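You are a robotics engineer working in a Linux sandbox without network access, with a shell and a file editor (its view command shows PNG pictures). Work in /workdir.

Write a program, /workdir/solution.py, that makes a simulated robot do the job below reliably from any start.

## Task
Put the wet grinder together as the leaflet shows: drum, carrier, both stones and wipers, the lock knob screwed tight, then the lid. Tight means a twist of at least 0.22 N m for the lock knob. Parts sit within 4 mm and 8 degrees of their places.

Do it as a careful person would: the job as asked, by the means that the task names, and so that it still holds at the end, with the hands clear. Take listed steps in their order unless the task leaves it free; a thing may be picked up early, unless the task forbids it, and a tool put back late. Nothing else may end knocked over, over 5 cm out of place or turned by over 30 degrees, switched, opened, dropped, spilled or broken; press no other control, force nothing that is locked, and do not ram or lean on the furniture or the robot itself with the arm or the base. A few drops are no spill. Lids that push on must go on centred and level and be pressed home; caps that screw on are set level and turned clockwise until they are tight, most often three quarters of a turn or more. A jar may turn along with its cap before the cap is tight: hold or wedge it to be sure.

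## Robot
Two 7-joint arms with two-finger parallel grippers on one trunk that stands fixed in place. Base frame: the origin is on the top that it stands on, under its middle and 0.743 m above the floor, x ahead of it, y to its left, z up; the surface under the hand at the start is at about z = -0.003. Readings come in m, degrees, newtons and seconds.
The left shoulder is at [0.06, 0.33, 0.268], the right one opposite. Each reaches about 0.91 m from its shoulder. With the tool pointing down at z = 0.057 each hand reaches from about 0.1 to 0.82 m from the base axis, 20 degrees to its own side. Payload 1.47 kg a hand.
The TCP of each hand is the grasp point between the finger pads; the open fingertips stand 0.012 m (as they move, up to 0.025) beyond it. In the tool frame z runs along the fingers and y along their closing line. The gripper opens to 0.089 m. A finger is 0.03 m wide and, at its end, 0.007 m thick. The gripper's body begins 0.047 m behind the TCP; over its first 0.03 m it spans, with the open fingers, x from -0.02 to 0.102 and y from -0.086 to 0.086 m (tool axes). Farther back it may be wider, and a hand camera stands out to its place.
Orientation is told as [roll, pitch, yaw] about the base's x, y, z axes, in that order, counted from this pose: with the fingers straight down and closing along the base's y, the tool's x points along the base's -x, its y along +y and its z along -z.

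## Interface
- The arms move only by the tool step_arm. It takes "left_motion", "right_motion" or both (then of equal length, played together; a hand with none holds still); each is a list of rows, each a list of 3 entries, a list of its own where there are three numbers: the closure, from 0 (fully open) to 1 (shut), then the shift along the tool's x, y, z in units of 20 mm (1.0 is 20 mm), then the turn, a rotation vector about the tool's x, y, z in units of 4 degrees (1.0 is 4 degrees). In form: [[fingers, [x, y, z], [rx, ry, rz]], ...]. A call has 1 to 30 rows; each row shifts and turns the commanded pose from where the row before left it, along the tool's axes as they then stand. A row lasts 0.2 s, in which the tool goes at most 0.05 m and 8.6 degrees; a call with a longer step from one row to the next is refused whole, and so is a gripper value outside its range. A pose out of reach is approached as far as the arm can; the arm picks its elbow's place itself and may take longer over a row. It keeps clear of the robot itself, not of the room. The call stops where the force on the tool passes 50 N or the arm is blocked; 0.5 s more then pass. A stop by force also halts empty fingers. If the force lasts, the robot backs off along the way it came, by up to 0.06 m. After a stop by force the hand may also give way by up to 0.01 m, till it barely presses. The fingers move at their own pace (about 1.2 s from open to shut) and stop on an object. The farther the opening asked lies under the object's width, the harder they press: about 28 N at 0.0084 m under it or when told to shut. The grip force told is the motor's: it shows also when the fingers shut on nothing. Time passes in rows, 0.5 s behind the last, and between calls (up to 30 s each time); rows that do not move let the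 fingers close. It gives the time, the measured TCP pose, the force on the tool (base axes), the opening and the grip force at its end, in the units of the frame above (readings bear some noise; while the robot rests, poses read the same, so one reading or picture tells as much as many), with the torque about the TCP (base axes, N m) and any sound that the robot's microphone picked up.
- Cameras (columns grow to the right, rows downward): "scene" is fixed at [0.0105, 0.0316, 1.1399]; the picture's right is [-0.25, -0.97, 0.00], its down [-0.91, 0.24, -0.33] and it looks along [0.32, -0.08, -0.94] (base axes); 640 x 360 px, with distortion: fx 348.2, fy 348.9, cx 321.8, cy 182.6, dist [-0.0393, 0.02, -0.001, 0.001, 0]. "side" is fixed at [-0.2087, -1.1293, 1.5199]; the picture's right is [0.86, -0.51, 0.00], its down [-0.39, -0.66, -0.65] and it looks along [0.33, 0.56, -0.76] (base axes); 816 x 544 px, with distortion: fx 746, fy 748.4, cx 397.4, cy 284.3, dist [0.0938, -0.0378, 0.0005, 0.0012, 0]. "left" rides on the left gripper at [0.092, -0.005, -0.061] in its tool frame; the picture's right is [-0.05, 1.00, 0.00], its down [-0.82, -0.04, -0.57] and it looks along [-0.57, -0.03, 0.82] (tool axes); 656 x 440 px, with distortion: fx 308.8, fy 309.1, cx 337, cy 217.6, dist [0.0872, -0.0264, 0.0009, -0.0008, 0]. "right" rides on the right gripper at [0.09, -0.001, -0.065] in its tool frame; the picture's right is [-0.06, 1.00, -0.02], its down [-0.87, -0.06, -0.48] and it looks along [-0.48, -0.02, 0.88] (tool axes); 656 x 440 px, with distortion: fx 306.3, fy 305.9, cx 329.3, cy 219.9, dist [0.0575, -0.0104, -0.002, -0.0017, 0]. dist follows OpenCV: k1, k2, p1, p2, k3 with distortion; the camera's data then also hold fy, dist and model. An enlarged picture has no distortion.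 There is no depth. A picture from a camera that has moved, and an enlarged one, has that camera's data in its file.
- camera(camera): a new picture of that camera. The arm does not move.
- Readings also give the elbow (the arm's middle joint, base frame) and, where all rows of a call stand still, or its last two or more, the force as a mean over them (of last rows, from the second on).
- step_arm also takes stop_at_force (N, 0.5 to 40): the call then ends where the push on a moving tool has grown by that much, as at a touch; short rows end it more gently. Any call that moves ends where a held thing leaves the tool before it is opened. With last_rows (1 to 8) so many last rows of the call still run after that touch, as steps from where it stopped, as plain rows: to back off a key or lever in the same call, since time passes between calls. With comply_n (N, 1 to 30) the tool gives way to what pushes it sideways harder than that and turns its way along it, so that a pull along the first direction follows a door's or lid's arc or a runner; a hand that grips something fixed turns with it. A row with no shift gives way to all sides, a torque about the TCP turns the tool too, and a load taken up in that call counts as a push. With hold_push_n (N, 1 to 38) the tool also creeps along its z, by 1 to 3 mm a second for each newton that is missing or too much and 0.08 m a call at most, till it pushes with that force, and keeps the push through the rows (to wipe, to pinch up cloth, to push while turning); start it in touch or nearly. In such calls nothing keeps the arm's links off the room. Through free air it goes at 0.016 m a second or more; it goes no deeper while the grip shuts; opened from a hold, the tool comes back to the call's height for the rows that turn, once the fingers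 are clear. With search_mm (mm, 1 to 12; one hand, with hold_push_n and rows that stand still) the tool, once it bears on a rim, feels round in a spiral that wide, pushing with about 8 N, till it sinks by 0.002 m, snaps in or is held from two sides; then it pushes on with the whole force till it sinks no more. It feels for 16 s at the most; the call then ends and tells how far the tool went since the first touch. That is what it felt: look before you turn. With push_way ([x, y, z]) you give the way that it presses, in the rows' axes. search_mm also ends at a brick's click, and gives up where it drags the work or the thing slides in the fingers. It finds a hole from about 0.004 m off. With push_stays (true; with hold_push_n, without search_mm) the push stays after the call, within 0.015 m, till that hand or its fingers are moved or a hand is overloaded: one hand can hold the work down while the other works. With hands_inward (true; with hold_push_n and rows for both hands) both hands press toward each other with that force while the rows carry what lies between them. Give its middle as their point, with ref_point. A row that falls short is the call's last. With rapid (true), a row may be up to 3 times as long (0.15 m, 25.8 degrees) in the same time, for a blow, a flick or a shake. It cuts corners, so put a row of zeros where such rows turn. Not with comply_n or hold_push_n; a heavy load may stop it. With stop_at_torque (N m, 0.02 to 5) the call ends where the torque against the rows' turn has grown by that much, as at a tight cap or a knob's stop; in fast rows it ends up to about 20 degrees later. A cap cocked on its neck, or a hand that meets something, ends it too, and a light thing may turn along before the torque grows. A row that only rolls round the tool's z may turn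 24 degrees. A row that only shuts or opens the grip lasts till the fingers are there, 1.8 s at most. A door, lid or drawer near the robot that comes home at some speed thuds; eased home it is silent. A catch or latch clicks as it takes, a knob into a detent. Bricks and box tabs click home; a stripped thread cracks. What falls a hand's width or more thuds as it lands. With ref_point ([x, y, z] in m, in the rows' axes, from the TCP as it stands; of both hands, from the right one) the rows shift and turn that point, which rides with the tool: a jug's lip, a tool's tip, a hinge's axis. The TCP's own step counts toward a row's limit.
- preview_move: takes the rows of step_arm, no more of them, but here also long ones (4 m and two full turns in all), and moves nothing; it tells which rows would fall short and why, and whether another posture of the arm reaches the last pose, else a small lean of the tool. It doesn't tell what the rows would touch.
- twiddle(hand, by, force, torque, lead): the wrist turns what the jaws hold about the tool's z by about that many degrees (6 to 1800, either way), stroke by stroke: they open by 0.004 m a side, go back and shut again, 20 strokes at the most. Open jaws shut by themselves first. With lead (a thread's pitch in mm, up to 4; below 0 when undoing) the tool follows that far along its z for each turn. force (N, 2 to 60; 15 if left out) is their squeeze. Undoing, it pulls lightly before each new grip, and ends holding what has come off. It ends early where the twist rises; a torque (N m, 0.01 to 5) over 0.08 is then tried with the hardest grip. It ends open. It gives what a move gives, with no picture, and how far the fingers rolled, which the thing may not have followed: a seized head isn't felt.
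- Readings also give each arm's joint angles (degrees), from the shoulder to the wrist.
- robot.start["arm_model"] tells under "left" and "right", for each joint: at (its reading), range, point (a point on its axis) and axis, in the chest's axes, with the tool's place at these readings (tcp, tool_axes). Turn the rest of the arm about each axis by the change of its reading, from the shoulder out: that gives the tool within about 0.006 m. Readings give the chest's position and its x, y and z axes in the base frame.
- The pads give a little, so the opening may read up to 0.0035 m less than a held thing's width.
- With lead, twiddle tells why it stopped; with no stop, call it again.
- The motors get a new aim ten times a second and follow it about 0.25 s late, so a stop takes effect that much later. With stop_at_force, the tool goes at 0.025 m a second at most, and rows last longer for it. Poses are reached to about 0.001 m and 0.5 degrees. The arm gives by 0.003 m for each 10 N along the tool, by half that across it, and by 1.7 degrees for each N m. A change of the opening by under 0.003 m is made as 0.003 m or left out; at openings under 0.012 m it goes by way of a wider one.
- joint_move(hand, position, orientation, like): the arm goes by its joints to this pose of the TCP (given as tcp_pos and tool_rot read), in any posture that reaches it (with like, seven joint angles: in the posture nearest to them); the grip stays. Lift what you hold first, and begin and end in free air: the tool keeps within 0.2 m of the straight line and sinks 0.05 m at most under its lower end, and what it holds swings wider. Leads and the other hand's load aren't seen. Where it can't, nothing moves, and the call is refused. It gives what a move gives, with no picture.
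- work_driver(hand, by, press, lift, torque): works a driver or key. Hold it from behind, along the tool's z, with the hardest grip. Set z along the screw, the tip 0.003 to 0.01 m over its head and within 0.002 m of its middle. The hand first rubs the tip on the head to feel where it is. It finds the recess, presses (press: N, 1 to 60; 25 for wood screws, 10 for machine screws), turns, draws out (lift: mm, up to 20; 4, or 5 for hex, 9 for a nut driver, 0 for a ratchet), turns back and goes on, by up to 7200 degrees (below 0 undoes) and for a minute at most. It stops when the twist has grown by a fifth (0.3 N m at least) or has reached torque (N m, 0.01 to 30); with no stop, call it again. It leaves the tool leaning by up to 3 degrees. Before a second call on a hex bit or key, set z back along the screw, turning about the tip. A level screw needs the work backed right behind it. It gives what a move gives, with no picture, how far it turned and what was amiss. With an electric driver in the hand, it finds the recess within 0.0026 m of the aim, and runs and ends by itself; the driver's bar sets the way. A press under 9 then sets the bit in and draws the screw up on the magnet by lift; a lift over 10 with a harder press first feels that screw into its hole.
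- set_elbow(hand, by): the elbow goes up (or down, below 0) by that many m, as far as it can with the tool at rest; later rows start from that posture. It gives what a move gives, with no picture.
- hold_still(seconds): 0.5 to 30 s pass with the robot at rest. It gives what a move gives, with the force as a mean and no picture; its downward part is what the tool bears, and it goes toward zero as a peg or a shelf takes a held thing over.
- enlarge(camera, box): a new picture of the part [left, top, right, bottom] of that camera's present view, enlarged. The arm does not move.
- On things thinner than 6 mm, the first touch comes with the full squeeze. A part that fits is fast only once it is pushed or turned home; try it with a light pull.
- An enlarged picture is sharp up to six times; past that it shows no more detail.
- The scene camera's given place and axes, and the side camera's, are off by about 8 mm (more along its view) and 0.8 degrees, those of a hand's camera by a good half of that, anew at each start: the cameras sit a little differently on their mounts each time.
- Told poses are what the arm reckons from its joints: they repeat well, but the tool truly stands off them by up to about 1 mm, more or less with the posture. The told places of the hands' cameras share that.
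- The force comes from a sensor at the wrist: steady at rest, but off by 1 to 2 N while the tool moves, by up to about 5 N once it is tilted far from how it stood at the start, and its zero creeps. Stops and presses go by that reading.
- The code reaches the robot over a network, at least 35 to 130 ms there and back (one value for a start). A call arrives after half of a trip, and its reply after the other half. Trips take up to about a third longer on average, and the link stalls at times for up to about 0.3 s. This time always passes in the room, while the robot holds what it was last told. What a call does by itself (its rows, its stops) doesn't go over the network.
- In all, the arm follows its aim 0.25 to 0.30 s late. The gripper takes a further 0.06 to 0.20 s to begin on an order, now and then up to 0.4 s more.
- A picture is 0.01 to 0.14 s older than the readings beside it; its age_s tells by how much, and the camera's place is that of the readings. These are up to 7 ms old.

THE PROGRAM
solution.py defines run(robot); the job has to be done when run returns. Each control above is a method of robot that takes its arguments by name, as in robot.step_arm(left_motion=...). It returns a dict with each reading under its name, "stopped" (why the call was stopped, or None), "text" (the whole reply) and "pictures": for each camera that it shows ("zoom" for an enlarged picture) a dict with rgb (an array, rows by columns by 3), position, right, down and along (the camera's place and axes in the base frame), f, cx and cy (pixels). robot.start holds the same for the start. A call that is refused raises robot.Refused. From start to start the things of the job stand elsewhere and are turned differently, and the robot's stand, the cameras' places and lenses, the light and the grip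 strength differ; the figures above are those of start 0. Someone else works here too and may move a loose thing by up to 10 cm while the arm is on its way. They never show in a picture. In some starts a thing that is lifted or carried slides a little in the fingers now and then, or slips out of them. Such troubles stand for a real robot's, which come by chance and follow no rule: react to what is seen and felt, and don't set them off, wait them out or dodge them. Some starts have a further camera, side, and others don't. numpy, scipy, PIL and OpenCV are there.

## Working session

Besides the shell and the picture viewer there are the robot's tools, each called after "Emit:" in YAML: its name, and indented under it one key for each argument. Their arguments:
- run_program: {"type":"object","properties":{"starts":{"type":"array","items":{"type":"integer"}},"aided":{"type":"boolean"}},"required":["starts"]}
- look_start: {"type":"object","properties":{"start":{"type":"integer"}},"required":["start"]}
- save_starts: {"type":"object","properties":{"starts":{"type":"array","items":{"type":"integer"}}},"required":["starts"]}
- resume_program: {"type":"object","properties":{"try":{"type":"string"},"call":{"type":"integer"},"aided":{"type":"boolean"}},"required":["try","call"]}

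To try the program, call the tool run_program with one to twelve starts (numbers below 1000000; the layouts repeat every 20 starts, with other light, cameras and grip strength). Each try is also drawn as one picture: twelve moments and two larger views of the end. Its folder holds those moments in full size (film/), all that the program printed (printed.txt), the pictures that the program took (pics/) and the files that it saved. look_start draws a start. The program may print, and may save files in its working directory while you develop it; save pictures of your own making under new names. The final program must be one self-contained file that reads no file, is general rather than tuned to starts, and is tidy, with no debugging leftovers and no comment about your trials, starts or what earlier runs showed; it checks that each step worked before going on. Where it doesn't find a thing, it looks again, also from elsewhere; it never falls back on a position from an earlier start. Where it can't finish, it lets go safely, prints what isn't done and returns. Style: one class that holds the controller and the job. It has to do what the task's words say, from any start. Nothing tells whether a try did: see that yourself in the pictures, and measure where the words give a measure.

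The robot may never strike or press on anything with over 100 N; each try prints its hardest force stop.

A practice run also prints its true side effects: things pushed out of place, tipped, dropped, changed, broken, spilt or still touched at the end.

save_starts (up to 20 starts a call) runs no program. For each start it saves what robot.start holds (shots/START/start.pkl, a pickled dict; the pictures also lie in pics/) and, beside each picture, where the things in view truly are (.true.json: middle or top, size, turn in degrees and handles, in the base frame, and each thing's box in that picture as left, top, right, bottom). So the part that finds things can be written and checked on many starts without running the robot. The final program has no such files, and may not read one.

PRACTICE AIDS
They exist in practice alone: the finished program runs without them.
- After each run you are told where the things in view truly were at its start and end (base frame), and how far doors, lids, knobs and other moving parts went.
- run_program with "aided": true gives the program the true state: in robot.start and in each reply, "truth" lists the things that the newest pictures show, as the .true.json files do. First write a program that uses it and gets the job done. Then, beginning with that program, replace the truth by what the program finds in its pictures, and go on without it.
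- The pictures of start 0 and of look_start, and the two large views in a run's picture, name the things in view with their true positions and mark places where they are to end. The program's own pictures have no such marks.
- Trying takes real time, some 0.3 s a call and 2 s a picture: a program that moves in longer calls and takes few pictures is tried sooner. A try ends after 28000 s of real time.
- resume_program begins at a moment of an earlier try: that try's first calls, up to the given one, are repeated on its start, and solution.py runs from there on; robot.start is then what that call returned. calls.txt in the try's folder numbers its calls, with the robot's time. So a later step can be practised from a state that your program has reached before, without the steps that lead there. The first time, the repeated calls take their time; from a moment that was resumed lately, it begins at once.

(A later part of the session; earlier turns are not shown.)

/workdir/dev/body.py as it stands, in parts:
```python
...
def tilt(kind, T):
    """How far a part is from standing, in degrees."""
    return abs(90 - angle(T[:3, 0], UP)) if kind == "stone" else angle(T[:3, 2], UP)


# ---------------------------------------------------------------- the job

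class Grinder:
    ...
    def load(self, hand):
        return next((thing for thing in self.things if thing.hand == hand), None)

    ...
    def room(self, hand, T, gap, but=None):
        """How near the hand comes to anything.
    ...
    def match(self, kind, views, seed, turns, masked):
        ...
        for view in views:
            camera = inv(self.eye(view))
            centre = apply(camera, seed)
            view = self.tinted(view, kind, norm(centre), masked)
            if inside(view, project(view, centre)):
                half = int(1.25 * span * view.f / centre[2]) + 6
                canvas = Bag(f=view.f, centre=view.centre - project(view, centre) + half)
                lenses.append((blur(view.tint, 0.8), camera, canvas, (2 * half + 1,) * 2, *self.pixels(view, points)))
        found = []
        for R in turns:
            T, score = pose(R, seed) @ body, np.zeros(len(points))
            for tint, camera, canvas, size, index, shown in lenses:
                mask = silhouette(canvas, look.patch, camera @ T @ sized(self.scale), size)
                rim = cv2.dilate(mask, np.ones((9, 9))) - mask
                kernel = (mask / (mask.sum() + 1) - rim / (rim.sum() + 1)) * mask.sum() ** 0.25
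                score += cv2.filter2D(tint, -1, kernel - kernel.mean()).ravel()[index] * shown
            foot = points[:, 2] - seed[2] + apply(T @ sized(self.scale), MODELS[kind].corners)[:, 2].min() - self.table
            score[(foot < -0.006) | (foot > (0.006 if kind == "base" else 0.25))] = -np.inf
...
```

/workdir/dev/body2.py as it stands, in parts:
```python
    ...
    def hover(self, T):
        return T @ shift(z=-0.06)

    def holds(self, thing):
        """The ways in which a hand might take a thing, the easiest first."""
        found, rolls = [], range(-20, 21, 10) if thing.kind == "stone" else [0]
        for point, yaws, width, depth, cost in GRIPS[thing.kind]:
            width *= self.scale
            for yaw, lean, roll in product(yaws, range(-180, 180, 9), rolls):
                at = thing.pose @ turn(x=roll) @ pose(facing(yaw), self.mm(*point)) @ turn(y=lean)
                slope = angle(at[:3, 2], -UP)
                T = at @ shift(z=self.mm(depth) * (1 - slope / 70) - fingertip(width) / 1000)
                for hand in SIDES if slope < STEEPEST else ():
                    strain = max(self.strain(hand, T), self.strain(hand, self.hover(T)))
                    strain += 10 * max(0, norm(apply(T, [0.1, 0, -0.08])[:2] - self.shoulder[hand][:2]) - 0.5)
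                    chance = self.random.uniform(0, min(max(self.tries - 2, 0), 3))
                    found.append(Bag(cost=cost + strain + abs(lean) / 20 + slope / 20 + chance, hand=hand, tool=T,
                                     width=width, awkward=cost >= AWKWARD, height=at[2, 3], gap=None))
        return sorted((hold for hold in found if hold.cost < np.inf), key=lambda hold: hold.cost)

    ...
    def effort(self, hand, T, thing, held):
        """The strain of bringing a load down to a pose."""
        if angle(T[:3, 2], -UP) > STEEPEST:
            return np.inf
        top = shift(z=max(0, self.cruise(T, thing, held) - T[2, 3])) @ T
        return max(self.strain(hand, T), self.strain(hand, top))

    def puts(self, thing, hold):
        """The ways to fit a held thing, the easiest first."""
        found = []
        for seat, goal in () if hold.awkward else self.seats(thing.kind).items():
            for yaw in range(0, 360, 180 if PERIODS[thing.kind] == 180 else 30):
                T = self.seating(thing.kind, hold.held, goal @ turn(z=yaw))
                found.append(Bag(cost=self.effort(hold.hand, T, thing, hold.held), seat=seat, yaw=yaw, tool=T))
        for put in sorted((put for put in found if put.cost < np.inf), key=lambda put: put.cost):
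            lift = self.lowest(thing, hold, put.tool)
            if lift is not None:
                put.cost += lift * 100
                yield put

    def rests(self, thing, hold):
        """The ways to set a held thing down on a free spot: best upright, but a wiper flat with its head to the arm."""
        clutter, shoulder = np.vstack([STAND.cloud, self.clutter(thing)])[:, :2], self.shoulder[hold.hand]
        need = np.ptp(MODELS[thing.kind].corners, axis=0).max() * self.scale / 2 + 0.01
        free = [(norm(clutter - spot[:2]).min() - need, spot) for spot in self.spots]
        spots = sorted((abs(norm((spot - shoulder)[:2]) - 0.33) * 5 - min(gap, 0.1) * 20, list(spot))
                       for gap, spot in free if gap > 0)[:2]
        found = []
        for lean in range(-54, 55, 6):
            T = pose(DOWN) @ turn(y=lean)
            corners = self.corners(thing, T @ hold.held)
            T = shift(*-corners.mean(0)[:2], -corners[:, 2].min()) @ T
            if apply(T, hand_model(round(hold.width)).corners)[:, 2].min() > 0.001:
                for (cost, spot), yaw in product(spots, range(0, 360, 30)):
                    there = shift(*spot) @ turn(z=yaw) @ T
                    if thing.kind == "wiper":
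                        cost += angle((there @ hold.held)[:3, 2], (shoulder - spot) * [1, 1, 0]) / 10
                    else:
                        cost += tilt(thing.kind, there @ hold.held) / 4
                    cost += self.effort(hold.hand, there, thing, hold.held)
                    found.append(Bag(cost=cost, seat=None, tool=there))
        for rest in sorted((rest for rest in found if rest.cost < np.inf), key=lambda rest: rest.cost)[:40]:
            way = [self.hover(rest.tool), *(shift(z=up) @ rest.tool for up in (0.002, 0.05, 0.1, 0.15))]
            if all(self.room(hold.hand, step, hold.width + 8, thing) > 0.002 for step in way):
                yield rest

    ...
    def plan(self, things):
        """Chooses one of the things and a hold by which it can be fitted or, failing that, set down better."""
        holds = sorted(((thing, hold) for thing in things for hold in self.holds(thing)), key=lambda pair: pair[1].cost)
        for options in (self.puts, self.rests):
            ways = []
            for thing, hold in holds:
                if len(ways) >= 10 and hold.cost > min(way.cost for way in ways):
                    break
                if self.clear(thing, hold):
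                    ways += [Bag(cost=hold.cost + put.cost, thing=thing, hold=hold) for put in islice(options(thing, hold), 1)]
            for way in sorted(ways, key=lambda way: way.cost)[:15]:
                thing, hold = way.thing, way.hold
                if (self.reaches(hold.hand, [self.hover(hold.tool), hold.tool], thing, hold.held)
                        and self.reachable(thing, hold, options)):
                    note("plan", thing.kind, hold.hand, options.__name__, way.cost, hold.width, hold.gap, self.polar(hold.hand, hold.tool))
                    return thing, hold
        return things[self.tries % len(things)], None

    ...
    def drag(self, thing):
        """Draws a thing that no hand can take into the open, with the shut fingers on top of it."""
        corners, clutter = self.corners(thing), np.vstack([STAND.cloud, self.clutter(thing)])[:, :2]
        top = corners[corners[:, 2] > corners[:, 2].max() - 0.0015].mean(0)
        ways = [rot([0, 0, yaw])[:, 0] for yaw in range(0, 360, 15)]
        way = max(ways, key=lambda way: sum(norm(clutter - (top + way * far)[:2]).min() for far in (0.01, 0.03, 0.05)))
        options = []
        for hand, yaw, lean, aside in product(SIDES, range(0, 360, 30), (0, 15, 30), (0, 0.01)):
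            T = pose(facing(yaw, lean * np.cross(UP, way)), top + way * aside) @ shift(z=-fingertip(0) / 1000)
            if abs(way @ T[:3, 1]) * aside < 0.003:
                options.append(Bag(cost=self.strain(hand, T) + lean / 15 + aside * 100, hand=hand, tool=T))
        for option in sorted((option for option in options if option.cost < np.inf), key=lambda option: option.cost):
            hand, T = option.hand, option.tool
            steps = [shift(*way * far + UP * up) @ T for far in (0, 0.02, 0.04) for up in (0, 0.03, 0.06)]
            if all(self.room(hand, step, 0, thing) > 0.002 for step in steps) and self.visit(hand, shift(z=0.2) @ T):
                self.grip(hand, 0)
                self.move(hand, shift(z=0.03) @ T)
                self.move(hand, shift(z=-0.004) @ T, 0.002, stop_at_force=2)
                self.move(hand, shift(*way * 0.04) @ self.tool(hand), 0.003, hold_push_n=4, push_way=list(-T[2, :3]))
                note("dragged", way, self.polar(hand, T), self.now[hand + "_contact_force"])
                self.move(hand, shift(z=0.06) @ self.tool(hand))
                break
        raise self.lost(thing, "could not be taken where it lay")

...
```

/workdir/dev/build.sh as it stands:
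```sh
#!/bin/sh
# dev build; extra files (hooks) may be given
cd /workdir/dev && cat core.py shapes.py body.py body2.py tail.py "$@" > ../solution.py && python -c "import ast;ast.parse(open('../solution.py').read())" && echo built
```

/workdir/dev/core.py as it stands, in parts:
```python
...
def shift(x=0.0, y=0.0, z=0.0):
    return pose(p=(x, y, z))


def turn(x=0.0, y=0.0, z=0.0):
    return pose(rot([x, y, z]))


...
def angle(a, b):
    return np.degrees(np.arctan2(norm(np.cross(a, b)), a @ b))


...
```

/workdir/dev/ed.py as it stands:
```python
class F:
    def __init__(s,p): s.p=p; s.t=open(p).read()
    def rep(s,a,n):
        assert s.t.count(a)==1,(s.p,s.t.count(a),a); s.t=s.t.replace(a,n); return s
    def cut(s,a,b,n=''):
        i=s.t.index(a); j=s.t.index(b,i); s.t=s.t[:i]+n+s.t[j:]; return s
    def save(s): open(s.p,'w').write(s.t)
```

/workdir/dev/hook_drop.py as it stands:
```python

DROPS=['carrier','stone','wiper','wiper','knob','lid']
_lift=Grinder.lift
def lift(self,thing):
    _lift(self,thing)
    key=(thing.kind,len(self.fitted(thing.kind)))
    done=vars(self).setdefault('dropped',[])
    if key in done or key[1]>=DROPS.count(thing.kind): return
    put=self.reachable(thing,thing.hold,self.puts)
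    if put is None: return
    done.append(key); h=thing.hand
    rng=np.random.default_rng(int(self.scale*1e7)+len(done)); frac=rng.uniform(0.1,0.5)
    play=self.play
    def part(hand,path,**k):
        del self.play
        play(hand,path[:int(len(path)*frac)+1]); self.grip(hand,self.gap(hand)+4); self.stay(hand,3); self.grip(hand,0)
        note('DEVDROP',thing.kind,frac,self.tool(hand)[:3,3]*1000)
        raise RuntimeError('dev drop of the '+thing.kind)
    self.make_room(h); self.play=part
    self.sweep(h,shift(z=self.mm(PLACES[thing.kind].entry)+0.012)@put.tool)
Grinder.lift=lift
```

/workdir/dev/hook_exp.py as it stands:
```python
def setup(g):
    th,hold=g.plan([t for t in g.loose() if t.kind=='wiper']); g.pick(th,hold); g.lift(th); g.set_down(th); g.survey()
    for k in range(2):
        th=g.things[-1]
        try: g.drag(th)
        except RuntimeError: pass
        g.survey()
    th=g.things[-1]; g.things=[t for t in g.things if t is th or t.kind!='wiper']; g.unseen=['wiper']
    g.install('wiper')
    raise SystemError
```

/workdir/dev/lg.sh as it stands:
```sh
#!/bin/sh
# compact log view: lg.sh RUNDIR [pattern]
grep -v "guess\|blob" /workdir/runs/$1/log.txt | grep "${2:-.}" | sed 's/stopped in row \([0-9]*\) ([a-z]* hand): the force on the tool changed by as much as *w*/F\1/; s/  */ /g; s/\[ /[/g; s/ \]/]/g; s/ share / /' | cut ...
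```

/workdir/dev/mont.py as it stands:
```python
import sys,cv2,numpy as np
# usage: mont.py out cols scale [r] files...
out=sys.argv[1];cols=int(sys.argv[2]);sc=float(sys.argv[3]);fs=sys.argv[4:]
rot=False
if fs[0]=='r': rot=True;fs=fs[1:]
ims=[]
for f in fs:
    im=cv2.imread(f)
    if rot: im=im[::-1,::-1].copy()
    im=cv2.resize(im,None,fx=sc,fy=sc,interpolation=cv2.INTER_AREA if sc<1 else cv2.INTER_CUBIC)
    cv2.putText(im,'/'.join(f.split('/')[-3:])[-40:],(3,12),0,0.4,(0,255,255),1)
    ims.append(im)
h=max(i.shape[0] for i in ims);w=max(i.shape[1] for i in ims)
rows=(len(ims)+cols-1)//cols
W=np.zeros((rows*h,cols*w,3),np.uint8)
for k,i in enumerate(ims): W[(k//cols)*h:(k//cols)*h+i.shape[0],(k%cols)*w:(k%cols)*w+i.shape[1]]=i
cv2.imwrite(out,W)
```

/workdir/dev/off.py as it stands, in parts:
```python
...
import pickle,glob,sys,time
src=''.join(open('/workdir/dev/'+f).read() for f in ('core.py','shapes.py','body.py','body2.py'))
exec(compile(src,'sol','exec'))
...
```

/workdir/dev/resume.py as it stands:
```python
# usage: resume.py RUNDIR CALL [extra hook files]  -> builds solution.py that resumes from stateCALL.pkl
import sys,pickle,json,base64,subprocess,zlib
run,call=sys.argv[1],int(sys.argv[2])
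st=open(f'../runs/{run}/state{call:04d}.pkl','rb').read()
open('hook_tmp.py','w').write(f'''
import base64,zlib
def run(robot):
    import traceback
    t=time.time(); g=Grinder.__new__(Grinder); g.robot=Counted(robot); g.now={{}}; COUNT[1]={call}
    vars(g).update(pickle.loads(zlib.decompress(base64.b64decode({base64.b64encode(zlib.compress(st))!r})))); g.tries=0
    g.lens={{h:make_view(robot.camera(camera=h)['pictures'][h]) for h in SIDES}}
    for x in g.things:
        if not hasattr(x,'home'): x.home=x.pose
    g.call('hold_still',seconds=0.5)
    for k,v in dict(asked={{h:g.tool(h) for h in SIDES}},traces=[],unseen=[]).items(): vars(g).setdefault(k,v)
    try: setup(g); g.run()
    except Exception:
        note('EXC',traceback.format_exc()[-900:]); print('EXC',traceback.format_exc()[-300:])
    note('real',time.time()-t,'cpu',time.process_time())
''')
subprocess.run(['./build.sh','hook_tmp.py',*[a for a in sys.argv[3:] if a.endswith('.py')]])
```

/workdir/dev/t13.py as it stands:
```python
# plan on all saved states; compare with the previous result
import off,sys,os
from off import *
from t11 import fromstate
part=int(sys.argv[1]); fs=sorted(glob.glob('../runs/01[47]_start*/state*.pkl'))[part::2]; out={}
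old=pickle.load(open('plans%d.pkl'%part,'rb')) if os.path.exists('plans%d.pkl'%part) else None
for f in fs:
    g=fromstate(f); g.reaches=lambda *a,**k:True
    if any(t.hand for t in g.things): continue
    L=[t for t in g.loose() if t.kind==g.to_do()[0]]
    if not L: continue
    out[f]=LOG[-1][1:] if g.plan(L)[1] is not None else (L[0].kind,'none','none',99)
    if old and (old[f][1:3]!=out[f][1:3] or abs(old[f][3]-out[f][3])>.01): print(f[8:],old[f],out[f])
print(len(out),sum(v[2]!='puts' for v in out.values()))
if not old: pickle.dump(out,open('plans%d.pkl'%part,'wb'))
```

```bash
cd /workdir/dev && python - <<'EOF'
import pickle
for p in (0,1):
    for f,v in pickle.load(open('plans%d.pkl'%p,'rb')).items():
        if v[2]!='puts': print(f[8:20],f[-8:-4],v[0],v[2],end='; ')
from ed import F
f=F('body2.py')
f.rep("if gap > 0)[:2]","if gap > 0)[:3]")
f.cut('''                for (cost, spot), yaw in product(spots''','''            way = [self.hover(rest.tool)''','''                found += [min((rate(cost, shift(*spot) @ turn(z=yaw) @ T) for yaw in range(0, 360, 30)), key=price)
                          for cost, spot in spots]
        for rest in cheapest(found):
''')
f.rep('''        found = []
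        for lean in range(-54, 55, 6):''','''
        def rate(cost, T):
            if thing.kind == "wiper":
                cost += angle((T @ hold.held)[:3, 2], (shoulder - T[:3, 3]) * [1, 1, 0]) / 10
            else:
                cost += tilt(thing.kind, T @ hold.held) / 4
            return Bag(cost=cost + self.effort(hold.hand, T, thing, hold.held), tool=T)

        found = []
        for lean in range(-54, 55, 6):''')
f.rep("sorted((hold for hold in found if hold.cost < np.inf), key=lambda hold: hold.cost)","cheapest(found)")
f.rep("sorted((put for put in found if put.cost < np.inf), key=lambda put: put.cost)","cheapest(found)")
f.rep("sorted(ways, key=lambda way: way.cost)","cheapest(ways)")
f.rep("sorted((option for option in options if option.cost < np.inf), key=lambda option: option.cost)","cheapest(options)")
f.rep('''                found += [min((rate(cost, shift(*spot) @ turn(z=yaw) @ T) for yaw in range(0, 360, 30)), key=price)
                          for cost, spot in spots]
''','''                for cost, spot in spots:
                    found += cheapest(rate(cost, shift(*spot) @ turn(z=yaw) @ T) for yaw in range(0, 360, 30))[:1]
''')
f.save()
F('body.py').rep('''# ---------------------------------------------------------------- the job
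''','''def cheapest(options):
    """The options that are possible, in the order of their cost."""
    return sorted((option for option in options if option.cost < np.inf), key=lambda option: option.cost)


# ---------------------------------------------------------------- the job
''').save()
EOF
python resume.py 017_start132 227 hook_exp.py
```

```text
014_start112 0587 lid none; 014_start112 0633 lid none; 014_start117 0458 lid none; 017_start137 0275 stone rests; 017_start137 0288 stone rests; 017_start137 0300 stone rests; 017_start137 0312 stone rests; 017_start138 0375 knob rests; 014_start110 0389 lid none; 014_start112 0474 knob none; 014_start112 0564 lid none; 014_start112 0610 lid none; 014_start115 0344 lid none; 014_start117 0437 lid none; 014_start117 0480 lid none; 017_start137 0282 stone rests; 017_start137 0294 stone rests; 017_start137 0306 stone rests; 017_start137 0319 stone rests; built
```

Emit:
resume_program:
  try: "017_start132"
  call: 227

```text
start 132: the program ran to its end; ended at 762 s after 95 calls; force stops 0; side effects: none; picture: runs/027_start132/film.png
truly, at the start (base frame, m): wet grinder base middle [0.364, -0.136, 0.094], turned -80.0 degrees; grinder drum middle [0.391, 0.154, 0.052], turned -93.0 degrees; roller carrier middle [0.252, -0.433, 0.037], turned -84.0 degrees; roller stone middle [0.097, 0.085, 0.031], turned -179.0 degrees; roller stone middle [0.112, -0.008, 0.031], turned 6.0 degrees; batter wiper middle [0.099, 0.232, 0.052], turned 100.0 degrees; batter wiper middle [0.099, 0.162, 0.052], turned 94.0 degrees; grinder lid middle [0.464, -0.475, 0.017], turned -76.0 degrees; lock knob middle [0.326, -0.574, 0.003], turned -85.0 degrees; roller holder middle [0.104, 0.098, 0.012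], turned -86.0 degrees
truly, at the end (base frame, m): wet grinder base middle [0.364, -0.136, 0.094], turned -80.0 degrees; grinder drum middle [0.301, -0.147, 0.136], turned -121.0 degrees; roller carrier middle [0.3, -0.147, 0.137], turned -83.0 degrees; roller stone middle [0.308, -0.199, 0.114], turned -84.0 degrees; roller stone middle [0.295, -0.096, 0.114], turned 96.0 degrees; batter wiper middle [0.099, 0.232, 0.052], turned 100.0 degrees; batter wiper middle [0.233, -0.155, 0.138], turned -84.0 degrees; grinder lid middle [0.464, -0.475, 0.017], turned -76.0 degrees; lock knob middle [0.326, -0.574, 0.003], turned -85.0 degrees; roller holder middle [0.104, 0.098, 0.012], turned -86.0 degrees
EXC Traceback (most recent call last):
  File "solution.py", line 1572, in run
    try: setup(g); g.run()
         ~~~~~^^^
  File "solution.py", line 1585, in setup
    raise SystemError
SystemError
```

```bash
cd /workdir/dev && ./lg.sh 027_start132 . 150 | head -32
```

```text
[233] plan wiper right puts 1.2483 14.9394 30.9394 [0.49 85.09 0.11 279.1 8.89 1.42]
[236] v000 measure wiper 0.85 [-0.32 0.9 -0.1 -0.08 0.03 0.15]
[241] grip 14.9 14.9394 22.0 [-0.2, -0.5, 0.1]
[242] v001 hold wiper 0.88 [-0.37 0.16 0.46 -0.12 0.17 -0.21]
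[243] lifted 14.9 [0.0, -0.3, -0.3] None
[244] set down wiper 6.1922 21.4039 [0.51 69.46 0.09 170.54 -4.93 -29.59]
[258] v002 found wiper 0.83 [233.91 104.88 -0.4 87.36 96.32]
[267] dragged [0.5 0.87 0.] [0.48 66.85 0.03 173.15 0. 0.] [-1.0, -1.4, 3.9]
[276] v003 found wiper 0.77 [254.61 140.57 -0.28 86.64 130.9]
[285] dragged [0.87 0.5 0.] [0.52 65.61 0.04 174.39 0. 0.] [-1.3, -0.8, 4.5]
[294] v004 found wiper 0.68 [288.94 160.77 -0.04 86.69 130.88]
[294] == install wiper try 0 cpu 43
[296] plan wiper left puts 12.2121 38.5644 54.5644 [0.28 -35.32 0.02 104.43 33.27 1.18]
[300] v005 measure wiper 0.97 [0.6 -0.12 -2.21 2. 6.14 -0.66]
[305] grip 38.4 38.5644 21.1 [0.4, 0.5, 0.0]
[306] v006 hold wiper 0.99 [-0.41 0.22 0.66 -0.29 -0.06 0.25]
[307] lifted 38.4 [-0.2, 0.7, -0.4] None
[311] v007 hold wiper 0.90 [-0.05 0.07 -0.37 -0.1 -0.06 0.03]
[312] v008 measure carrier 0.77 [-0.73 -0.13 0.39 0.04 0.14 -0.22]
[315] lowered wiper 0.033 None [-0.13 0.58 33.3] [0.5, -1.3, 0.0] [0.09, -0.04, -0.03]
[320] v009 measure wiper 1.00 [-0.61 -0.54 -1.61 0.23 -0.11 0.06]
[320] EXC Traceback (most recent call last):
 File "solution.py", line 1572, in run
 try: setup(g); g.run()
 ~~~~~^^^
 File "solution.py", line 1585, in setup
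 raise SystemError
SystemError
[320] real 209.2326 cpu 46.738
```

```bash
cd /workdir/dev
sed -i "s/frac=rng.uniform(0.1,0.5)/frac=0.07 if thing.kind=='stone' else rng.uniform(0.05,0.6)/" hook_drop.py && ./build.sh hook_drop.py
```

```text
built
```

Emit:
run_program:
  starts: [2,3,5,9]
  aided: true

```text
start 2: the program ran to its end; ended at 2353 s after 937 calls; force stops 0; side effects: wg stone2 on the floor; picture: runs/028_start2/film.png
truly, at the start (base frame, m): wet grinder base middle [0.356, 0.013, 0.086], turned -74.0 degrees; grinder drum middle [0.468, 0.276, 0.049], turned -53.0 degrees; roller carrier middle [0.26, -0.244, 0.035], turned -76.0 degrees; roller stone middle [0.261, 0.285, 0.029], turned 10.0 degrees; roller stone middle [0.28, 0.202, 0.029], turned -168.0 degrees; batter wiper middle [0.227, 0.418, 0.048], turned 89.0 degrees; batter wiper middle [0.246, 0.353, 0.048], turned -76.0 degrees; grinder lid middle [0.508, -0.357, 0.017], turned -95.0 degrees; lock knob middle [0.252, -0.39, 0.004], turned -87.0 degrees; roller holder middle [0.259, 0.296, 0.012], turned -78.0 degrees
truly, at the end (base frame, m): wet grinder base middle [0.356, 0.013, 0.086], turned -74.0 degrees; grinder drum middle [0.298, -0.005, 0.124], turned -142.0 degrees; roller carrier middle [0.299, -0.005, 0.125], turned 107.0 degrees; roller stone middle [0.284, 0.042, 0.104], turned -73.0 degrees; roller stone middle [-0.416, 0.816, -0.723], turned -55.0 degrees; batter wiper middle [0.227, 0.418, 0.048], turned 89.0 degrees; batter wiper middle [0.246, 0.353, 0.048], turned -76.0 degrees; grinder lid middle [0.508, -0.357, 0.017], turned -95.0 degrees; lock knob middle [0.252, -0.39, 0.004], turned -87.0 degrees
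Trying again: dev drop of the carrier
Trying again: dev drop of the stone
Giving up: not found: stone
Not fitted: stone, wiper, wiper, knob, lid

start 3: the program ran to its end; ended at 3198 s after 1234 calls; force stops 0; side effects: none; picture: runs/028_start3/film.png
truly, at the start (base frame, m): wet grinder base middle [0.42, 0.089, 0.091], turned -98.0 degrees; grinder drum middle [0.532, 0.357, 0.052], turned -111.0 degrees; roller carrier middle [0.204, -0.152, 0.038], turned -84.0 degrees; roller stone middle [0.341, 0.409, 0.032], turned 169.0 degrees; roller stone middle [0.324, 0.323, 0.032], turned 169.0 degrees; batter wiper middle [0.349, 0.514, 0.052], turned 88.0 degrees; batter wiper middle [0.355, 0.479, 0.052], turned 79.0 degrees; grinder lid middle [0.444, -0.285, 0.02], turned -103.0 degrees; lock knob middle [0.219, -0.295, 0.007], turned -102.0 degrees; roller holder middle [0.343, 0.421, 0.015], turned -101.0 degrees; wet grinder leaflet middle [0.668, -0.283, 0.132], turned -99.0 degrees
truly, at the end (base frame, m): wet grinder base middle [0.42, 0.089, 0.091], turned -98.0 degrees; grinder drum middle [0.36, 0.097, 0.13], turned 120.0 degrees; roller carrier middle [0.36, 0.097, 0.131], turned 83.0 degrees; roller stone middle [0.368, 0.144, 0.11], turned -98.0 degrees; roller stone middle [0.356, 0.052, 0.11], turned -98.0 degrees; batter wiper middle [0.422, 0.091, 0.09], turned 88.0 degrees; batter wiper middle [0.299, 0.105, 0.132], turned 84.0 degrees; grinder lid middle [0.444, -0.285, 0.02], turned -103.0 degrees; lock knob middle [0.219, -0.295, 0.007], turned -102.0 degrees; roller holder middle [0.344, 0.415, 0.015], turned -99.0 degrees
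Trying again: dev drop of the carrier
Trying again: dev drop of the stone
Trying again: the stone slipped out of the fingers
Trying again: stopped in row 16 (left hand): the held thing left the tool; the commanded pose is now the measured one
Trying again: the stone cannot be fitted as it is held
Trying again: the wiper slipped out of the fingers
Trying again: dev drop of the wiper
Trying again: the wiper slipped out of the fingers
Trying again: dev drop of the wiper
Trying again: the wiper could not be taken where it lay
Trying again: the wiper did not go home
Trying again: the wiper could not be taken where it lay
Trying again: the wiper could not be taken where it lay
Trying again: the wiper could not be taken where it lay
Trying again: the wiper could not be taken where it lay
Trying again: the wiper could not be taken where it lay
Trying again: the wiper could not be taken where it lay
Trying again: the wiper could not be taken where it lay
Trying again: the wiper could not be taken where it lay
Not fitted: wiper, knob, lid

start 5: the program ran to its end; ended at 4429 s after 1669 calls; force stops 1, the hardest at 50 N; side effects: none; picture: runs/028_start5/film.png
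truly, at the start (base frame, m): wet grinder base middle [0.442, 0.048, 0.088], turned -65.0 degrees; grinder drum middle [0.387, 0.36, 0.05], turned -61.0 degrees; roller carrier middle [0.322, -0.233, 0.037], turned -65.0 degrees; roller stone middle [0.204, 0.249, 0.031], turned -168.0 degrees; roller stone middle [0.229, 0.167, 0.031], turned -172.0 degrees; batter wiper middle [0.18, 0.365, 0.05], turned 102.0 degrees; batter wiper middle [0.185, 0.333, 0.05], turned 89.0 degrees; grinder lid middle [0.522, -0.202, 0.019], turned -86.0 degrees; lock knob middle [0.411, -0.334, 0.007], turned -72.0 degrees; roller holder middle [0.202, 0.26, 0.015], turned -78.0 degrees; wet grinder leaflet middle [0.794, -0.287, 0.126], turned -78.0 degrees
truly, at the end (base frame, m): wet grinder base middle [0.442, 0.048, 0.088], turned -65.0 degrees; grinder drum middle [0.389, 0.023, 0.125], turned -132.0 degrees; roller carrier middle [0.389, 0.022, 0.126], turned -65.0 degrees; roller stone middle [0.369, 0.063, 0.106], turned 115.0 degrees; roller stone middle [0.41, -0.022, 0.106], turned 115.0 degrees; batter wiper middle [0.334, -0.003, 0.128], turned 115.0 degrees; batter wiper middle [0.166, 0.34, 0.021], turned -81.0 degrees; grinder lid middle [0.522, -0.202, 0.019], turned -86.0 degrees; lock knob middle [0.411, -0.334, 0.007], turned -72.0 degrees
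Trying again: dev drop of the carrier
Trying again: the carrier slipped out of the fingers
Trying again: dev drop of the stone
Trying again: dev drop of the wiper
Trying again: the wiper is no longer where it was
Trying again: stopped in row 27 (left hand): the held thing left the tool; the commanded pose is now the measured one
Trying again: the fingers missed the wiper
Trying again: the wiper could not be taken where it lay
Trying again: the wiper could not be taken where it lay
Trying again: the wiper could not be taken where it lay
Trying again: the wiper could not be taken where it lay
Trying again: the wiper could not be taken where it lay
Trying again: the wiper could not be taken where it lay
Trying again: the wiper could not be taken where it lay
Trying again: the wiper could not be taken where it lay
Trying again: the wiper could not be taken where it lay
Trying again: the wiper could not be taken where it lay
Trying again: the wiper could not be taken where it lay
Trying again: the wiper could not be taken where it lay
Trying again: the wiper could not be taken where it lay
Trying again: the wiper could not be taken where it lay
Trying again: the wiper could not be taken where it lay
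Trying again: the wiper could not be taken where it lay
Trying again: the wiper could not be taken where it lay
Trying again: the wiper could not be taken where it lay
Not fitted: wiper, knob, lid

start 9: the program ran to its end; ended at 2155 s after 929 calls; force stops 0; side effects: none; picture: runs/028_start9/film.png
truly, at the start (base frame, m): wet grinder base middle [0.363, 0.052, 0.092], turned -115.0 degrees; grinder drum middle [0.55, 0.273, 0.051], turned -93.0 degrees; roller carrier middle [0.223, -0.172, 0.037], turned -104.0 degrees; roller stone middle [0.317, 0.364, 0.03], turned -174.0 degrees; roller stone middle [0.327, 0.273, 0.03], turned -174.0 degrees; batter wiper middle [0.289, 0.507, 0.051], turned 99.0 degrees; batter wiper middle [0.289, 0.459, 0.051], turned 94.0 degrees; grinder lid middle [0.402, -0.285, 0.017], turned -105.0 degrees; lock knob middle [0.207, -0.327, 0.004], turned -73.0 degrees; roller holder middle [0.315, 0.377, 0.012], turned -84.0 degrees
truly, at the end (base frame, m): wet grinder base middle [0.363, 0.052, 0.092], turned -115.0 degrees; grinder drum middle [0.305, 0.078, 0.133], turned 133.0 degrees; roller carrier middle [0.305, 0.079, 0.134], turned 65.0 degrees; roller stone middle [0.282, 0.031, 0.111], turned 65.0 degrees; roller stone middle [0.325, 0.124, 0.111], turned 65.0 degrees; batter wiper middle [0.246, 0.106, 0.136], turned 65.0 degrees; batter wiper middle [0.364, 0.052, 0.136], turned 65.0 degrees; grinder lid middle [0.31, 0.083, 0.214], turned -47.0 degrees; lock knob middle [0.305, 0.079, 0.192], turned -14.0 degrees; roller holder middle [0.315, 0.377, 0.012], turned -84.0 degrees
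Trying again: dev drop of the carrier
Trying again: dev drop of the stone
Trying again: dev drop of the wiper
Trying again: dev drop of the wiper
Trying again: dev drop of the knob
Trying again: dev drop of the lid
Trying again: the lid did not go home
Trying again: the lid is no longer where it was
Trying again: the lid is no longer where it was
Trying again: the lid is no longer where it was
Trying again: the lid is no longer where it was
Trying again: the lid is no longer where it was
Trying again: the lid is no longer where it was
Trying again: the lid is no longer where it was
Trying again: the lid is no longer where it was
Trying again: the lid is no longer where it was
Trying again: the lid is no longer where it was
Not fitted: lid
```

```bash
cd /workdir/dev
./lg.sh 028_start9 . 140 | sed -n '/DEVDROP knob/,$p' | grep -v "lifted\|== install\|rejected" | head -52
```

```text
[559] DEVDROP knob 0.237 [205.1 -326.4 250.1]
[559] MISHAP dev drop of the knob
[569] v070 found lid 0.93 [401.47 -285.8 -9.09 0.36 1.34]
[607] v073 found knob 0.79 [135.22 -445.7 8. 92.62 37.27]
[609] plan knob right rests 33.9924 39.481 55.481 [0.13 -57.5 0.03 184.87 -0.53 15.39]
[612] v074 measure knob 0.90 [-0.49 0.64 -2.39 0.49 1.27 0.21]
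[616] grip 38.4 39.481 27.8 [-0.2, 0.0, 0.7]
[617] v075 hold knob 0.86 [-0.57 0.04 1.33 -0.06 -2.79 -0.33]
[619] set down knob 17.1079 69.179 [0.18 27.46 0.03 182.54 -1.59 35.96]
[632] v076 found knob 0.96 [231.86 -244.94 1.15 58.3 -15.14]
[636] plan knob left rests 7.8435 33.8408 49.8408 [0.6 -75.11 0.03 303.87 14.74 -21.74]
[640] v077 measure knob 0.97 [1.52 2.6 -0.8 1.75 -2.2 2.09]
[644] grip 33.6 33.8408 27.5 [1.0, -1.3, -0.2]
[645] v078 hold knob 0.86 [-0.43 0.1 0.31 0. -2.19 -1.65]
[647] set down knob 0.8678 10.0334 [0.3 37.47 0.02 172.53 5.46 41.64]
[689] v081 found knob 0.87 [288.29 633.79 6.83 90.55 6.66]
[691] plan knob left rests 8.0883 33.8408 49.8408 [0.41 54.37 0.04 233.17 -16.31 48.46]
[694] v082 measure knob 0.99 [0.14 0.54 -1.71 -1.34 2.77 0.08]
[698] grip 33.6 33.8408 28.1 [0.4, -1.6, 0.4]
[699] v083 hold knob 0.74 [0.21 -0.28 3.75 -0.3 4.14 -6.79]
[701] set down knob -0.1409 5.0484 [0.34 8.89 0.02 141.11 -26.37 -32.69]
[714] v084 found knob 0.92 [417.91 366.68 -9.2 0.83 28.92]
[716] plan knob left puts 0.2126 33.8408 49.8408 [0.36 5.85 0.02 203.06 -0. -0.]
[719] v085 measure knob 0.99 [0.11 0.8 -0.14 -0.03 -0.02 -0.22]
[723] grip 33.2 33.8408 27.9 [0.8, -1.6, -0.5]
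[724] v086 hold knob 1.00 [-0.01 0.18 -0.08 0.12 -0.08 0.34]
[728] v087 hold knob 1.00 [0.67 0.2 0.27 0.07 0.38 0.3]
[729] v088 measure base 0.90 [0.79 -0.14 -0. 0. 0. -0.]
[731] lowered knob 0.0 F20[-0.38 -0.08 9.58] [0.4, -1.3, -0.3] [0.24, 0.11, -0.01]
[732] twiddle 360.0 None [304.6 79.3 220.4] 0.4992 50.8
[733] twiddle 1080.0 None [304.9 79.2 216.5] 0.4992 50.8
[734] twiddle 900.0 None [304.5 79.2 213.9] 0.4992 50.8
[735] twiddle 84.0 the twist at the wrist rose to the torque asked for [304.3 79.2 213.5] 0.4992 50.8
[740] v089 measure knob 1.00 [-1.08 0.34 1.28 -0.02 -0.12 -1.3]
[743] plan lid right puts 0.1578 25.6062 41.6062 [0.34 7.38 0.05 173.96 0. 0.]
[746] v090 measure lid 0.95 [0.07 0.62 -0.42 -0.06 -0.1 0.01]
[750] grip 24.4 25.6062 27.6 [0.5, 0.1, 0.3]
[751] v091 hold lid 0.93 [-0.05 -0. 0.11 -0.03 -0.04 -0.02]
[757] DEVDROP lid 0.0638 [400.9 -283.1 128.1]
[757] MISHAP dev drop of the lid
[766] v092 found lid 0.87 [401.35 -284.79 -8.58 0.21 -2.09]
[768] plan lid right puts 0.1578 25.6062 41.6062 [0.34 7.55 0.05 170.36 0. 0.]
[772] v093 measure lid 0.94 [-0.1 0.4 -0.43 -0.07 -0.12 -0.26]
[777] grip 24.4 25.6062 27.0 [-0.3, -0.1, 1.2]
[778] v094 hold lid 0.93 [-0.26 0.66 0.13 -0.05 -0.04 -0.03]
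[782] v095 hold lid 0.84 [-0.17 -0.29 0.01 0.1 -0.19 0.]
[783] v096 measure drum 0.62 [0.53 -1.57 1.14 -0.1 0.08 0.]
[785] lowered lid 0.0 None [-0.5 0.32 -1.34] [0.7, 0.5, 3.0] [-0.38, -0.08, 0.03]
[786] pressed [0.32 0.65 -1.24] [-2.2, -2.6, 13.7]
[791] v097 measure lid 0.75 [-2.02 -1.26 -6.82 0.04 0.03 0.78]
[791] MISHAP the lid did not go home
[800] v098 found lid 0.63 [309.65 82.91 189.66 1.99 -1.78]
```

```bash
cd /workdir/dev && ./lg.sh 028_start3 . 140 | grep -v "lifted\|== install\|rejected\|found lid\|found knob" | grep -B16 -A5 "wiper did not go home"
```

```text
[942] grip 36.4 35.802 27.7 [0.2, 0.1, 0.5]
[943] v113 hold wiper 0.79 [2.44 0.02 -3.14 -0.11 12.1 0.09]
[947] SOUND thud
[949] DEVDROP wiper 0.1189 [389.6 576.2 293.1]
[949] MISHAP dev drop of the wiper
[981] v117 found wiper 0.61 [380.94 95.37 138.76 54.36 112.55]
[981] MISHAP the wiper could not be taken where it lay
[1033] v122 found wiper 0.81 [345.15 716.76 5.41 86.54 -165.05]
[1035] plan wiper left puts 14.7678 35.802 51.802 [0.48 52.85 0.03 256.56 -29.21 16.47]
[1038] v123 measure wiper 0.78 [0.04 0.7 -2.67 1.98 -1.44 -0.18]
[1042] grip 36.9 35.802 27.2 [0.5, 0.0, 0.5]
[1043] v124 hold wiper 0.80 [1.11 -0.1 -2.06 -0.08 11.8 0.11]
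[1048] v125 hold wiper 0.72 [-1.82 -0.11 2.44 0.02 -0.1 0.03]
[1049] v126 measure carrier 0.62 [3.49 -0.16 0.15 0. -2.17 0.27]
[1052] lowered wiper 0.032 None [-0.24 0.48 31.13] [0.9, -0.1, 0.3] [0.06, 0.08, -0.09]
[1057] v127 measure wiper 0.34 [-0.65 0.45 1.27 0. -0. 0.13]
[1057] MISHAP the wiper did not go home
[1077] v130 found wiper 0.74 [424.27 132.89 107. 76.13 108.08]
[1077] MISHAP the wiper could not be taken where it lay
[1100] v133 found wiper 0.89 [423.25 135.72 94.12 85.22 91.75]
[1100] MISHAP the wiper could not be taken where it lay
[1123] v136 found wiper 0.93 [423.31 135.46 93.32 87.76 119.02]
```

```bash
cd /workdir/dev && R=../runs/028_start9; Q=../runs/028_start3; python mont.py m.png 3 0.75 $R/v095* $R/v096* $R/v097* $Q/v125* $Q/v126* $Q/v127*; python mont.py m2.png 2 0.6 $R/v098* $R/v099* $Q/v117* $Q/v130*
```

```text
(no output)
```

View /workdir/dev/m.png

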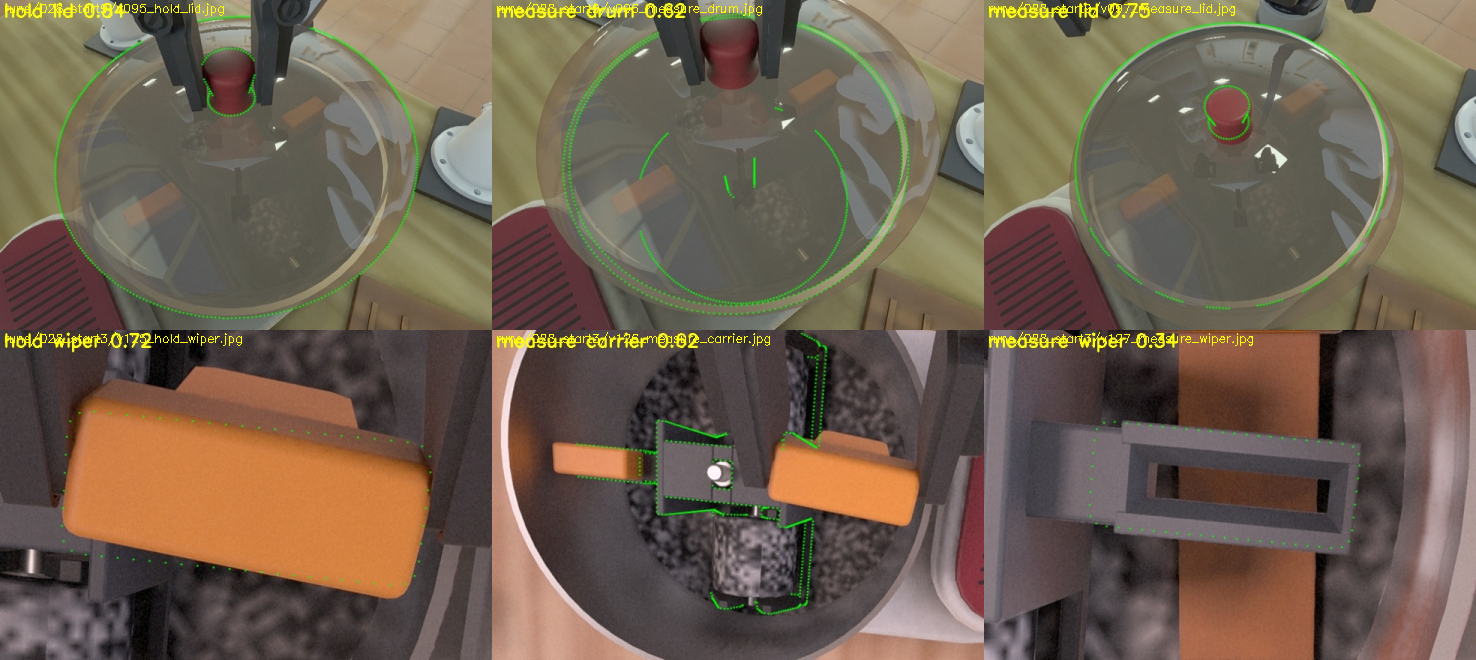

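View /workdir/dev/m2.png

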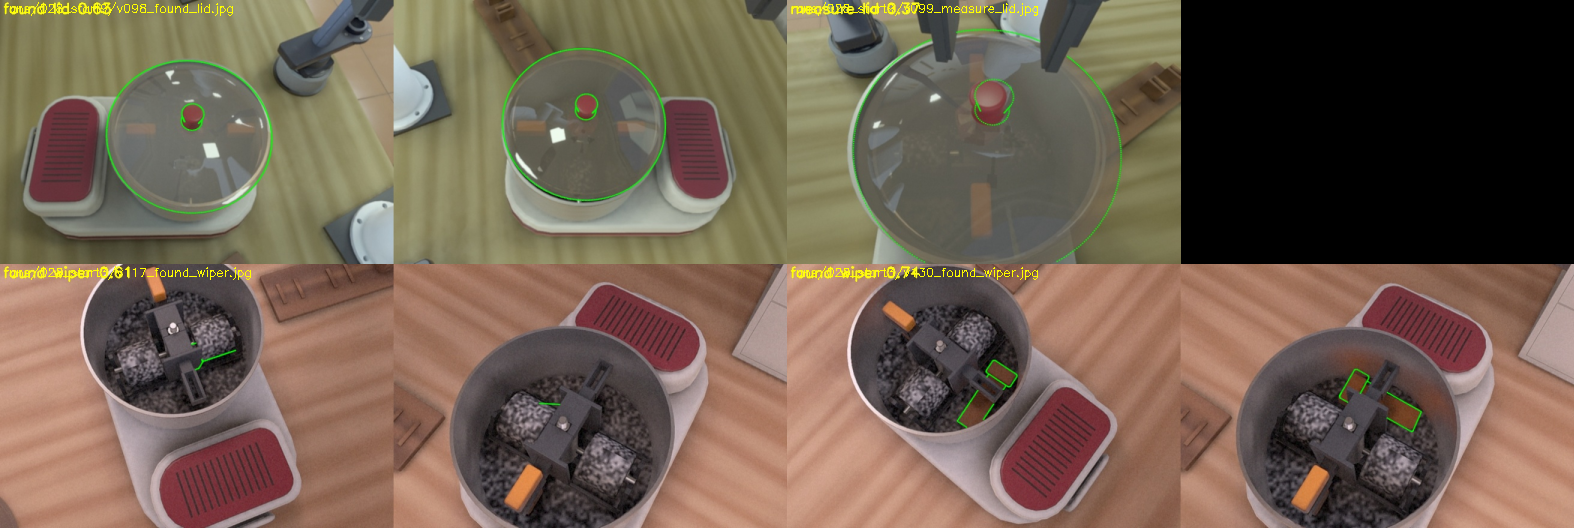

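```bash
cd /workdir/dev && for r in ../runs/01[47]_start* ../runs/028_start9; do ./lg.sh $(basename $r) "measure drum\|lowered lid\|pressed" 200 | tail -3 | grep -B2 pressed | sed 's/^\[[0-9]*\] //; s/v[0-9]* measure //; s/lowered lid 0.0//' | tr '\n' ' '; echo; done | grep . | cut -c1-200; ./lg.sh 028_start9 "lowered carrier\|SOUND" | tail -8 | cut -c1-100; sed -n '783,792p' ../runs/028_start9/calls.txt | tr '\n' ';'
```

```text
drum 0.50 [0.4 -1.11 0.73 -0.03 0.1 -0.]  None [0.58 -0.23 -0.27] [-1.0, -1.4, 4.1] [0.04, 0.04, 0.04] pressed [0.65 -0.59 -0.27] [-2.1, -4.1, 14.1] 
drum 0.63 [-1.13 -0.72 0.22 -0.06 -0.02 -0.]  None [-0.71 -0.4 -1.31] [0.4, 0.9, 4.2] [-0.06, 0.15, -0.07] pressed [-1.71 -0.67 -1.32] [-1.6, -0.7, 14.2] 
drum 0.48 [0.96 -1.01 0.71 0.01 0.1 -0.]  None [0.86 0.31 -0.42] [0.7, -2.2, 4.0] [0.07, 0.01, 0.08] pressed [0.92 0.46 -0.43] [-3.7, -5.5, 14.1] 
drum 0.54 [0.41 -1.12 0.56 -0.09 0.01 0.01]  None [0.03 -0.06 -0.44] [-0.7, -0.1, 2.8] [-0.25, -0.12, -0.11] pressed [0.48 0.15 -0.44] [-3.7, -2.4, 13.8] 
drum 0.52 [-0.39 -1.82 0.19 -0.16 0.05 -0.]  None [-0.04 -0.19 -1.29] [0.8, 0.2, 1.6] [-0.04, -0.04, -0.01] pressed [-0.09 -0.29 -1.29] [-2.5, -2.4, 13.4] 
drum 0.59 [-0.96 0.47 0.3 -0.05 0.04 -0.01]  None [-0.81 0.29 -2.54] [-0.8, 0.1, 2.0] [0.15, -0.1, 0.01] pressed [-0.17 0.4 -3.44] [-2.8, -4.3, 14.5] 
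drum 0.58 [0.64 -0. 0.72 -0.04 0.07 0.]  None [-0.08 -0.49 -1.36] [0.7, -0.8, 3.1] [0.17, 0.28, 0.08] pressed [1.03 0.06 -1.26] [-2.1, -2.5, 13.1] 
drum 0.66 [0.47 -0.98 0.54 -0.04 -0.02 0.01]  stopped in row 15 (right hand): the force on the tool passed its limit at 5 [0.22 -2.23 -1.14] [0.6, 0.4, -0.2] [-0.05, 0.07, 0.02] pressed [0.96 0.38 -3.
drum 0.58 [0.1 0.18 0.59 -0.02 0.02 0.01]  None [1.23 0.04 -0.69] [0.8, 0.8, 2.9] [0.04, 0.1, -0.02] pressed [1.38 -0.05 -0.79] [-6.8, -2.3, 15.0] 
drum 0.47 [1.15 0.18 0.59 -0.03 -0.01 0.01]  None [0.3 -0.26 -0.86] [0.9, -0.8, 1.8] [0.09, 0.11, -0.01] pressed [-0.43 -0.39 -0.96] [-3.1, -0.5, 13.6] 
drum 0.50 [1.27 -0.1 1.06 -0.1 -0.03 -0.01]  F14[0.68 -0.97 0.16] [-0.4, -0.6, 0.2] [0.09, -0.18, -0.04] pressed [2.34 -0.96 -0.23] [-4.8, -1.8, 14.7] 
drum 0.55 [1.06 0.19 0.38 -0. 0.04 -0.]  None [0.14 1.06 -1.5] [-0.5, -0.7, 3.1] [0.09, 0.0, 0.1] pressed [0.26 1.2 -1.5] [-6.9, -3.6, 15.3] 
drum 0.64 [-0.62 0.57 -0.07 -0.04 0. -0.01]  F15[0.02 -0.51 -1.3] [-1.5, 0.3, 0.4] [0.06, -0.23, -0.04] pressed [0.02 -0.61 -1.3] [-6.7, -6.2, 14.6] 
drum 0.52 [0.71 -1.11 1.33 -0.07 0. -0.01]  F14[0.27 -0.4 0.12] [0.0, 0.2, 0.2] [-0.03, 0.03, 0.02] pressed [0.27 -0.4 0.12] [-0.7, -5.8, 14.0] 
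drum 0.62 [0.53 -1.57 1.14 -0.1 0.08 0.]  None [-0.5 0.32 -1.34] [0.7, 0.5, 3.0] [-0.38, -0.08, 0.03] pressed [0.32 0.65 -1.24] [-2.2, -2.6, 13.7] 
[166] SOUND thud
[243] lowered carrier 0.0 F30[0.35 0.21 0.08] [0.4, -0.7, -2.1] [0.12, 0.04, 0.01]
[262] SOUND thud
[383] SOUND thud
[457] SOUND thud, thud
[557] SOUND thud
783 1836.8 s enlarge;784 1838.2 s step_arm;785 1841.8 s step_arm;786 1844.1 s step_arm;787 1846.5 s step_arm;788 1849.3 s step_arm;789 1850.7 s step_arm;790 1852.3 s step_arm;791 1852.4 s enlarge;792 1859.2 s step_arm;
```

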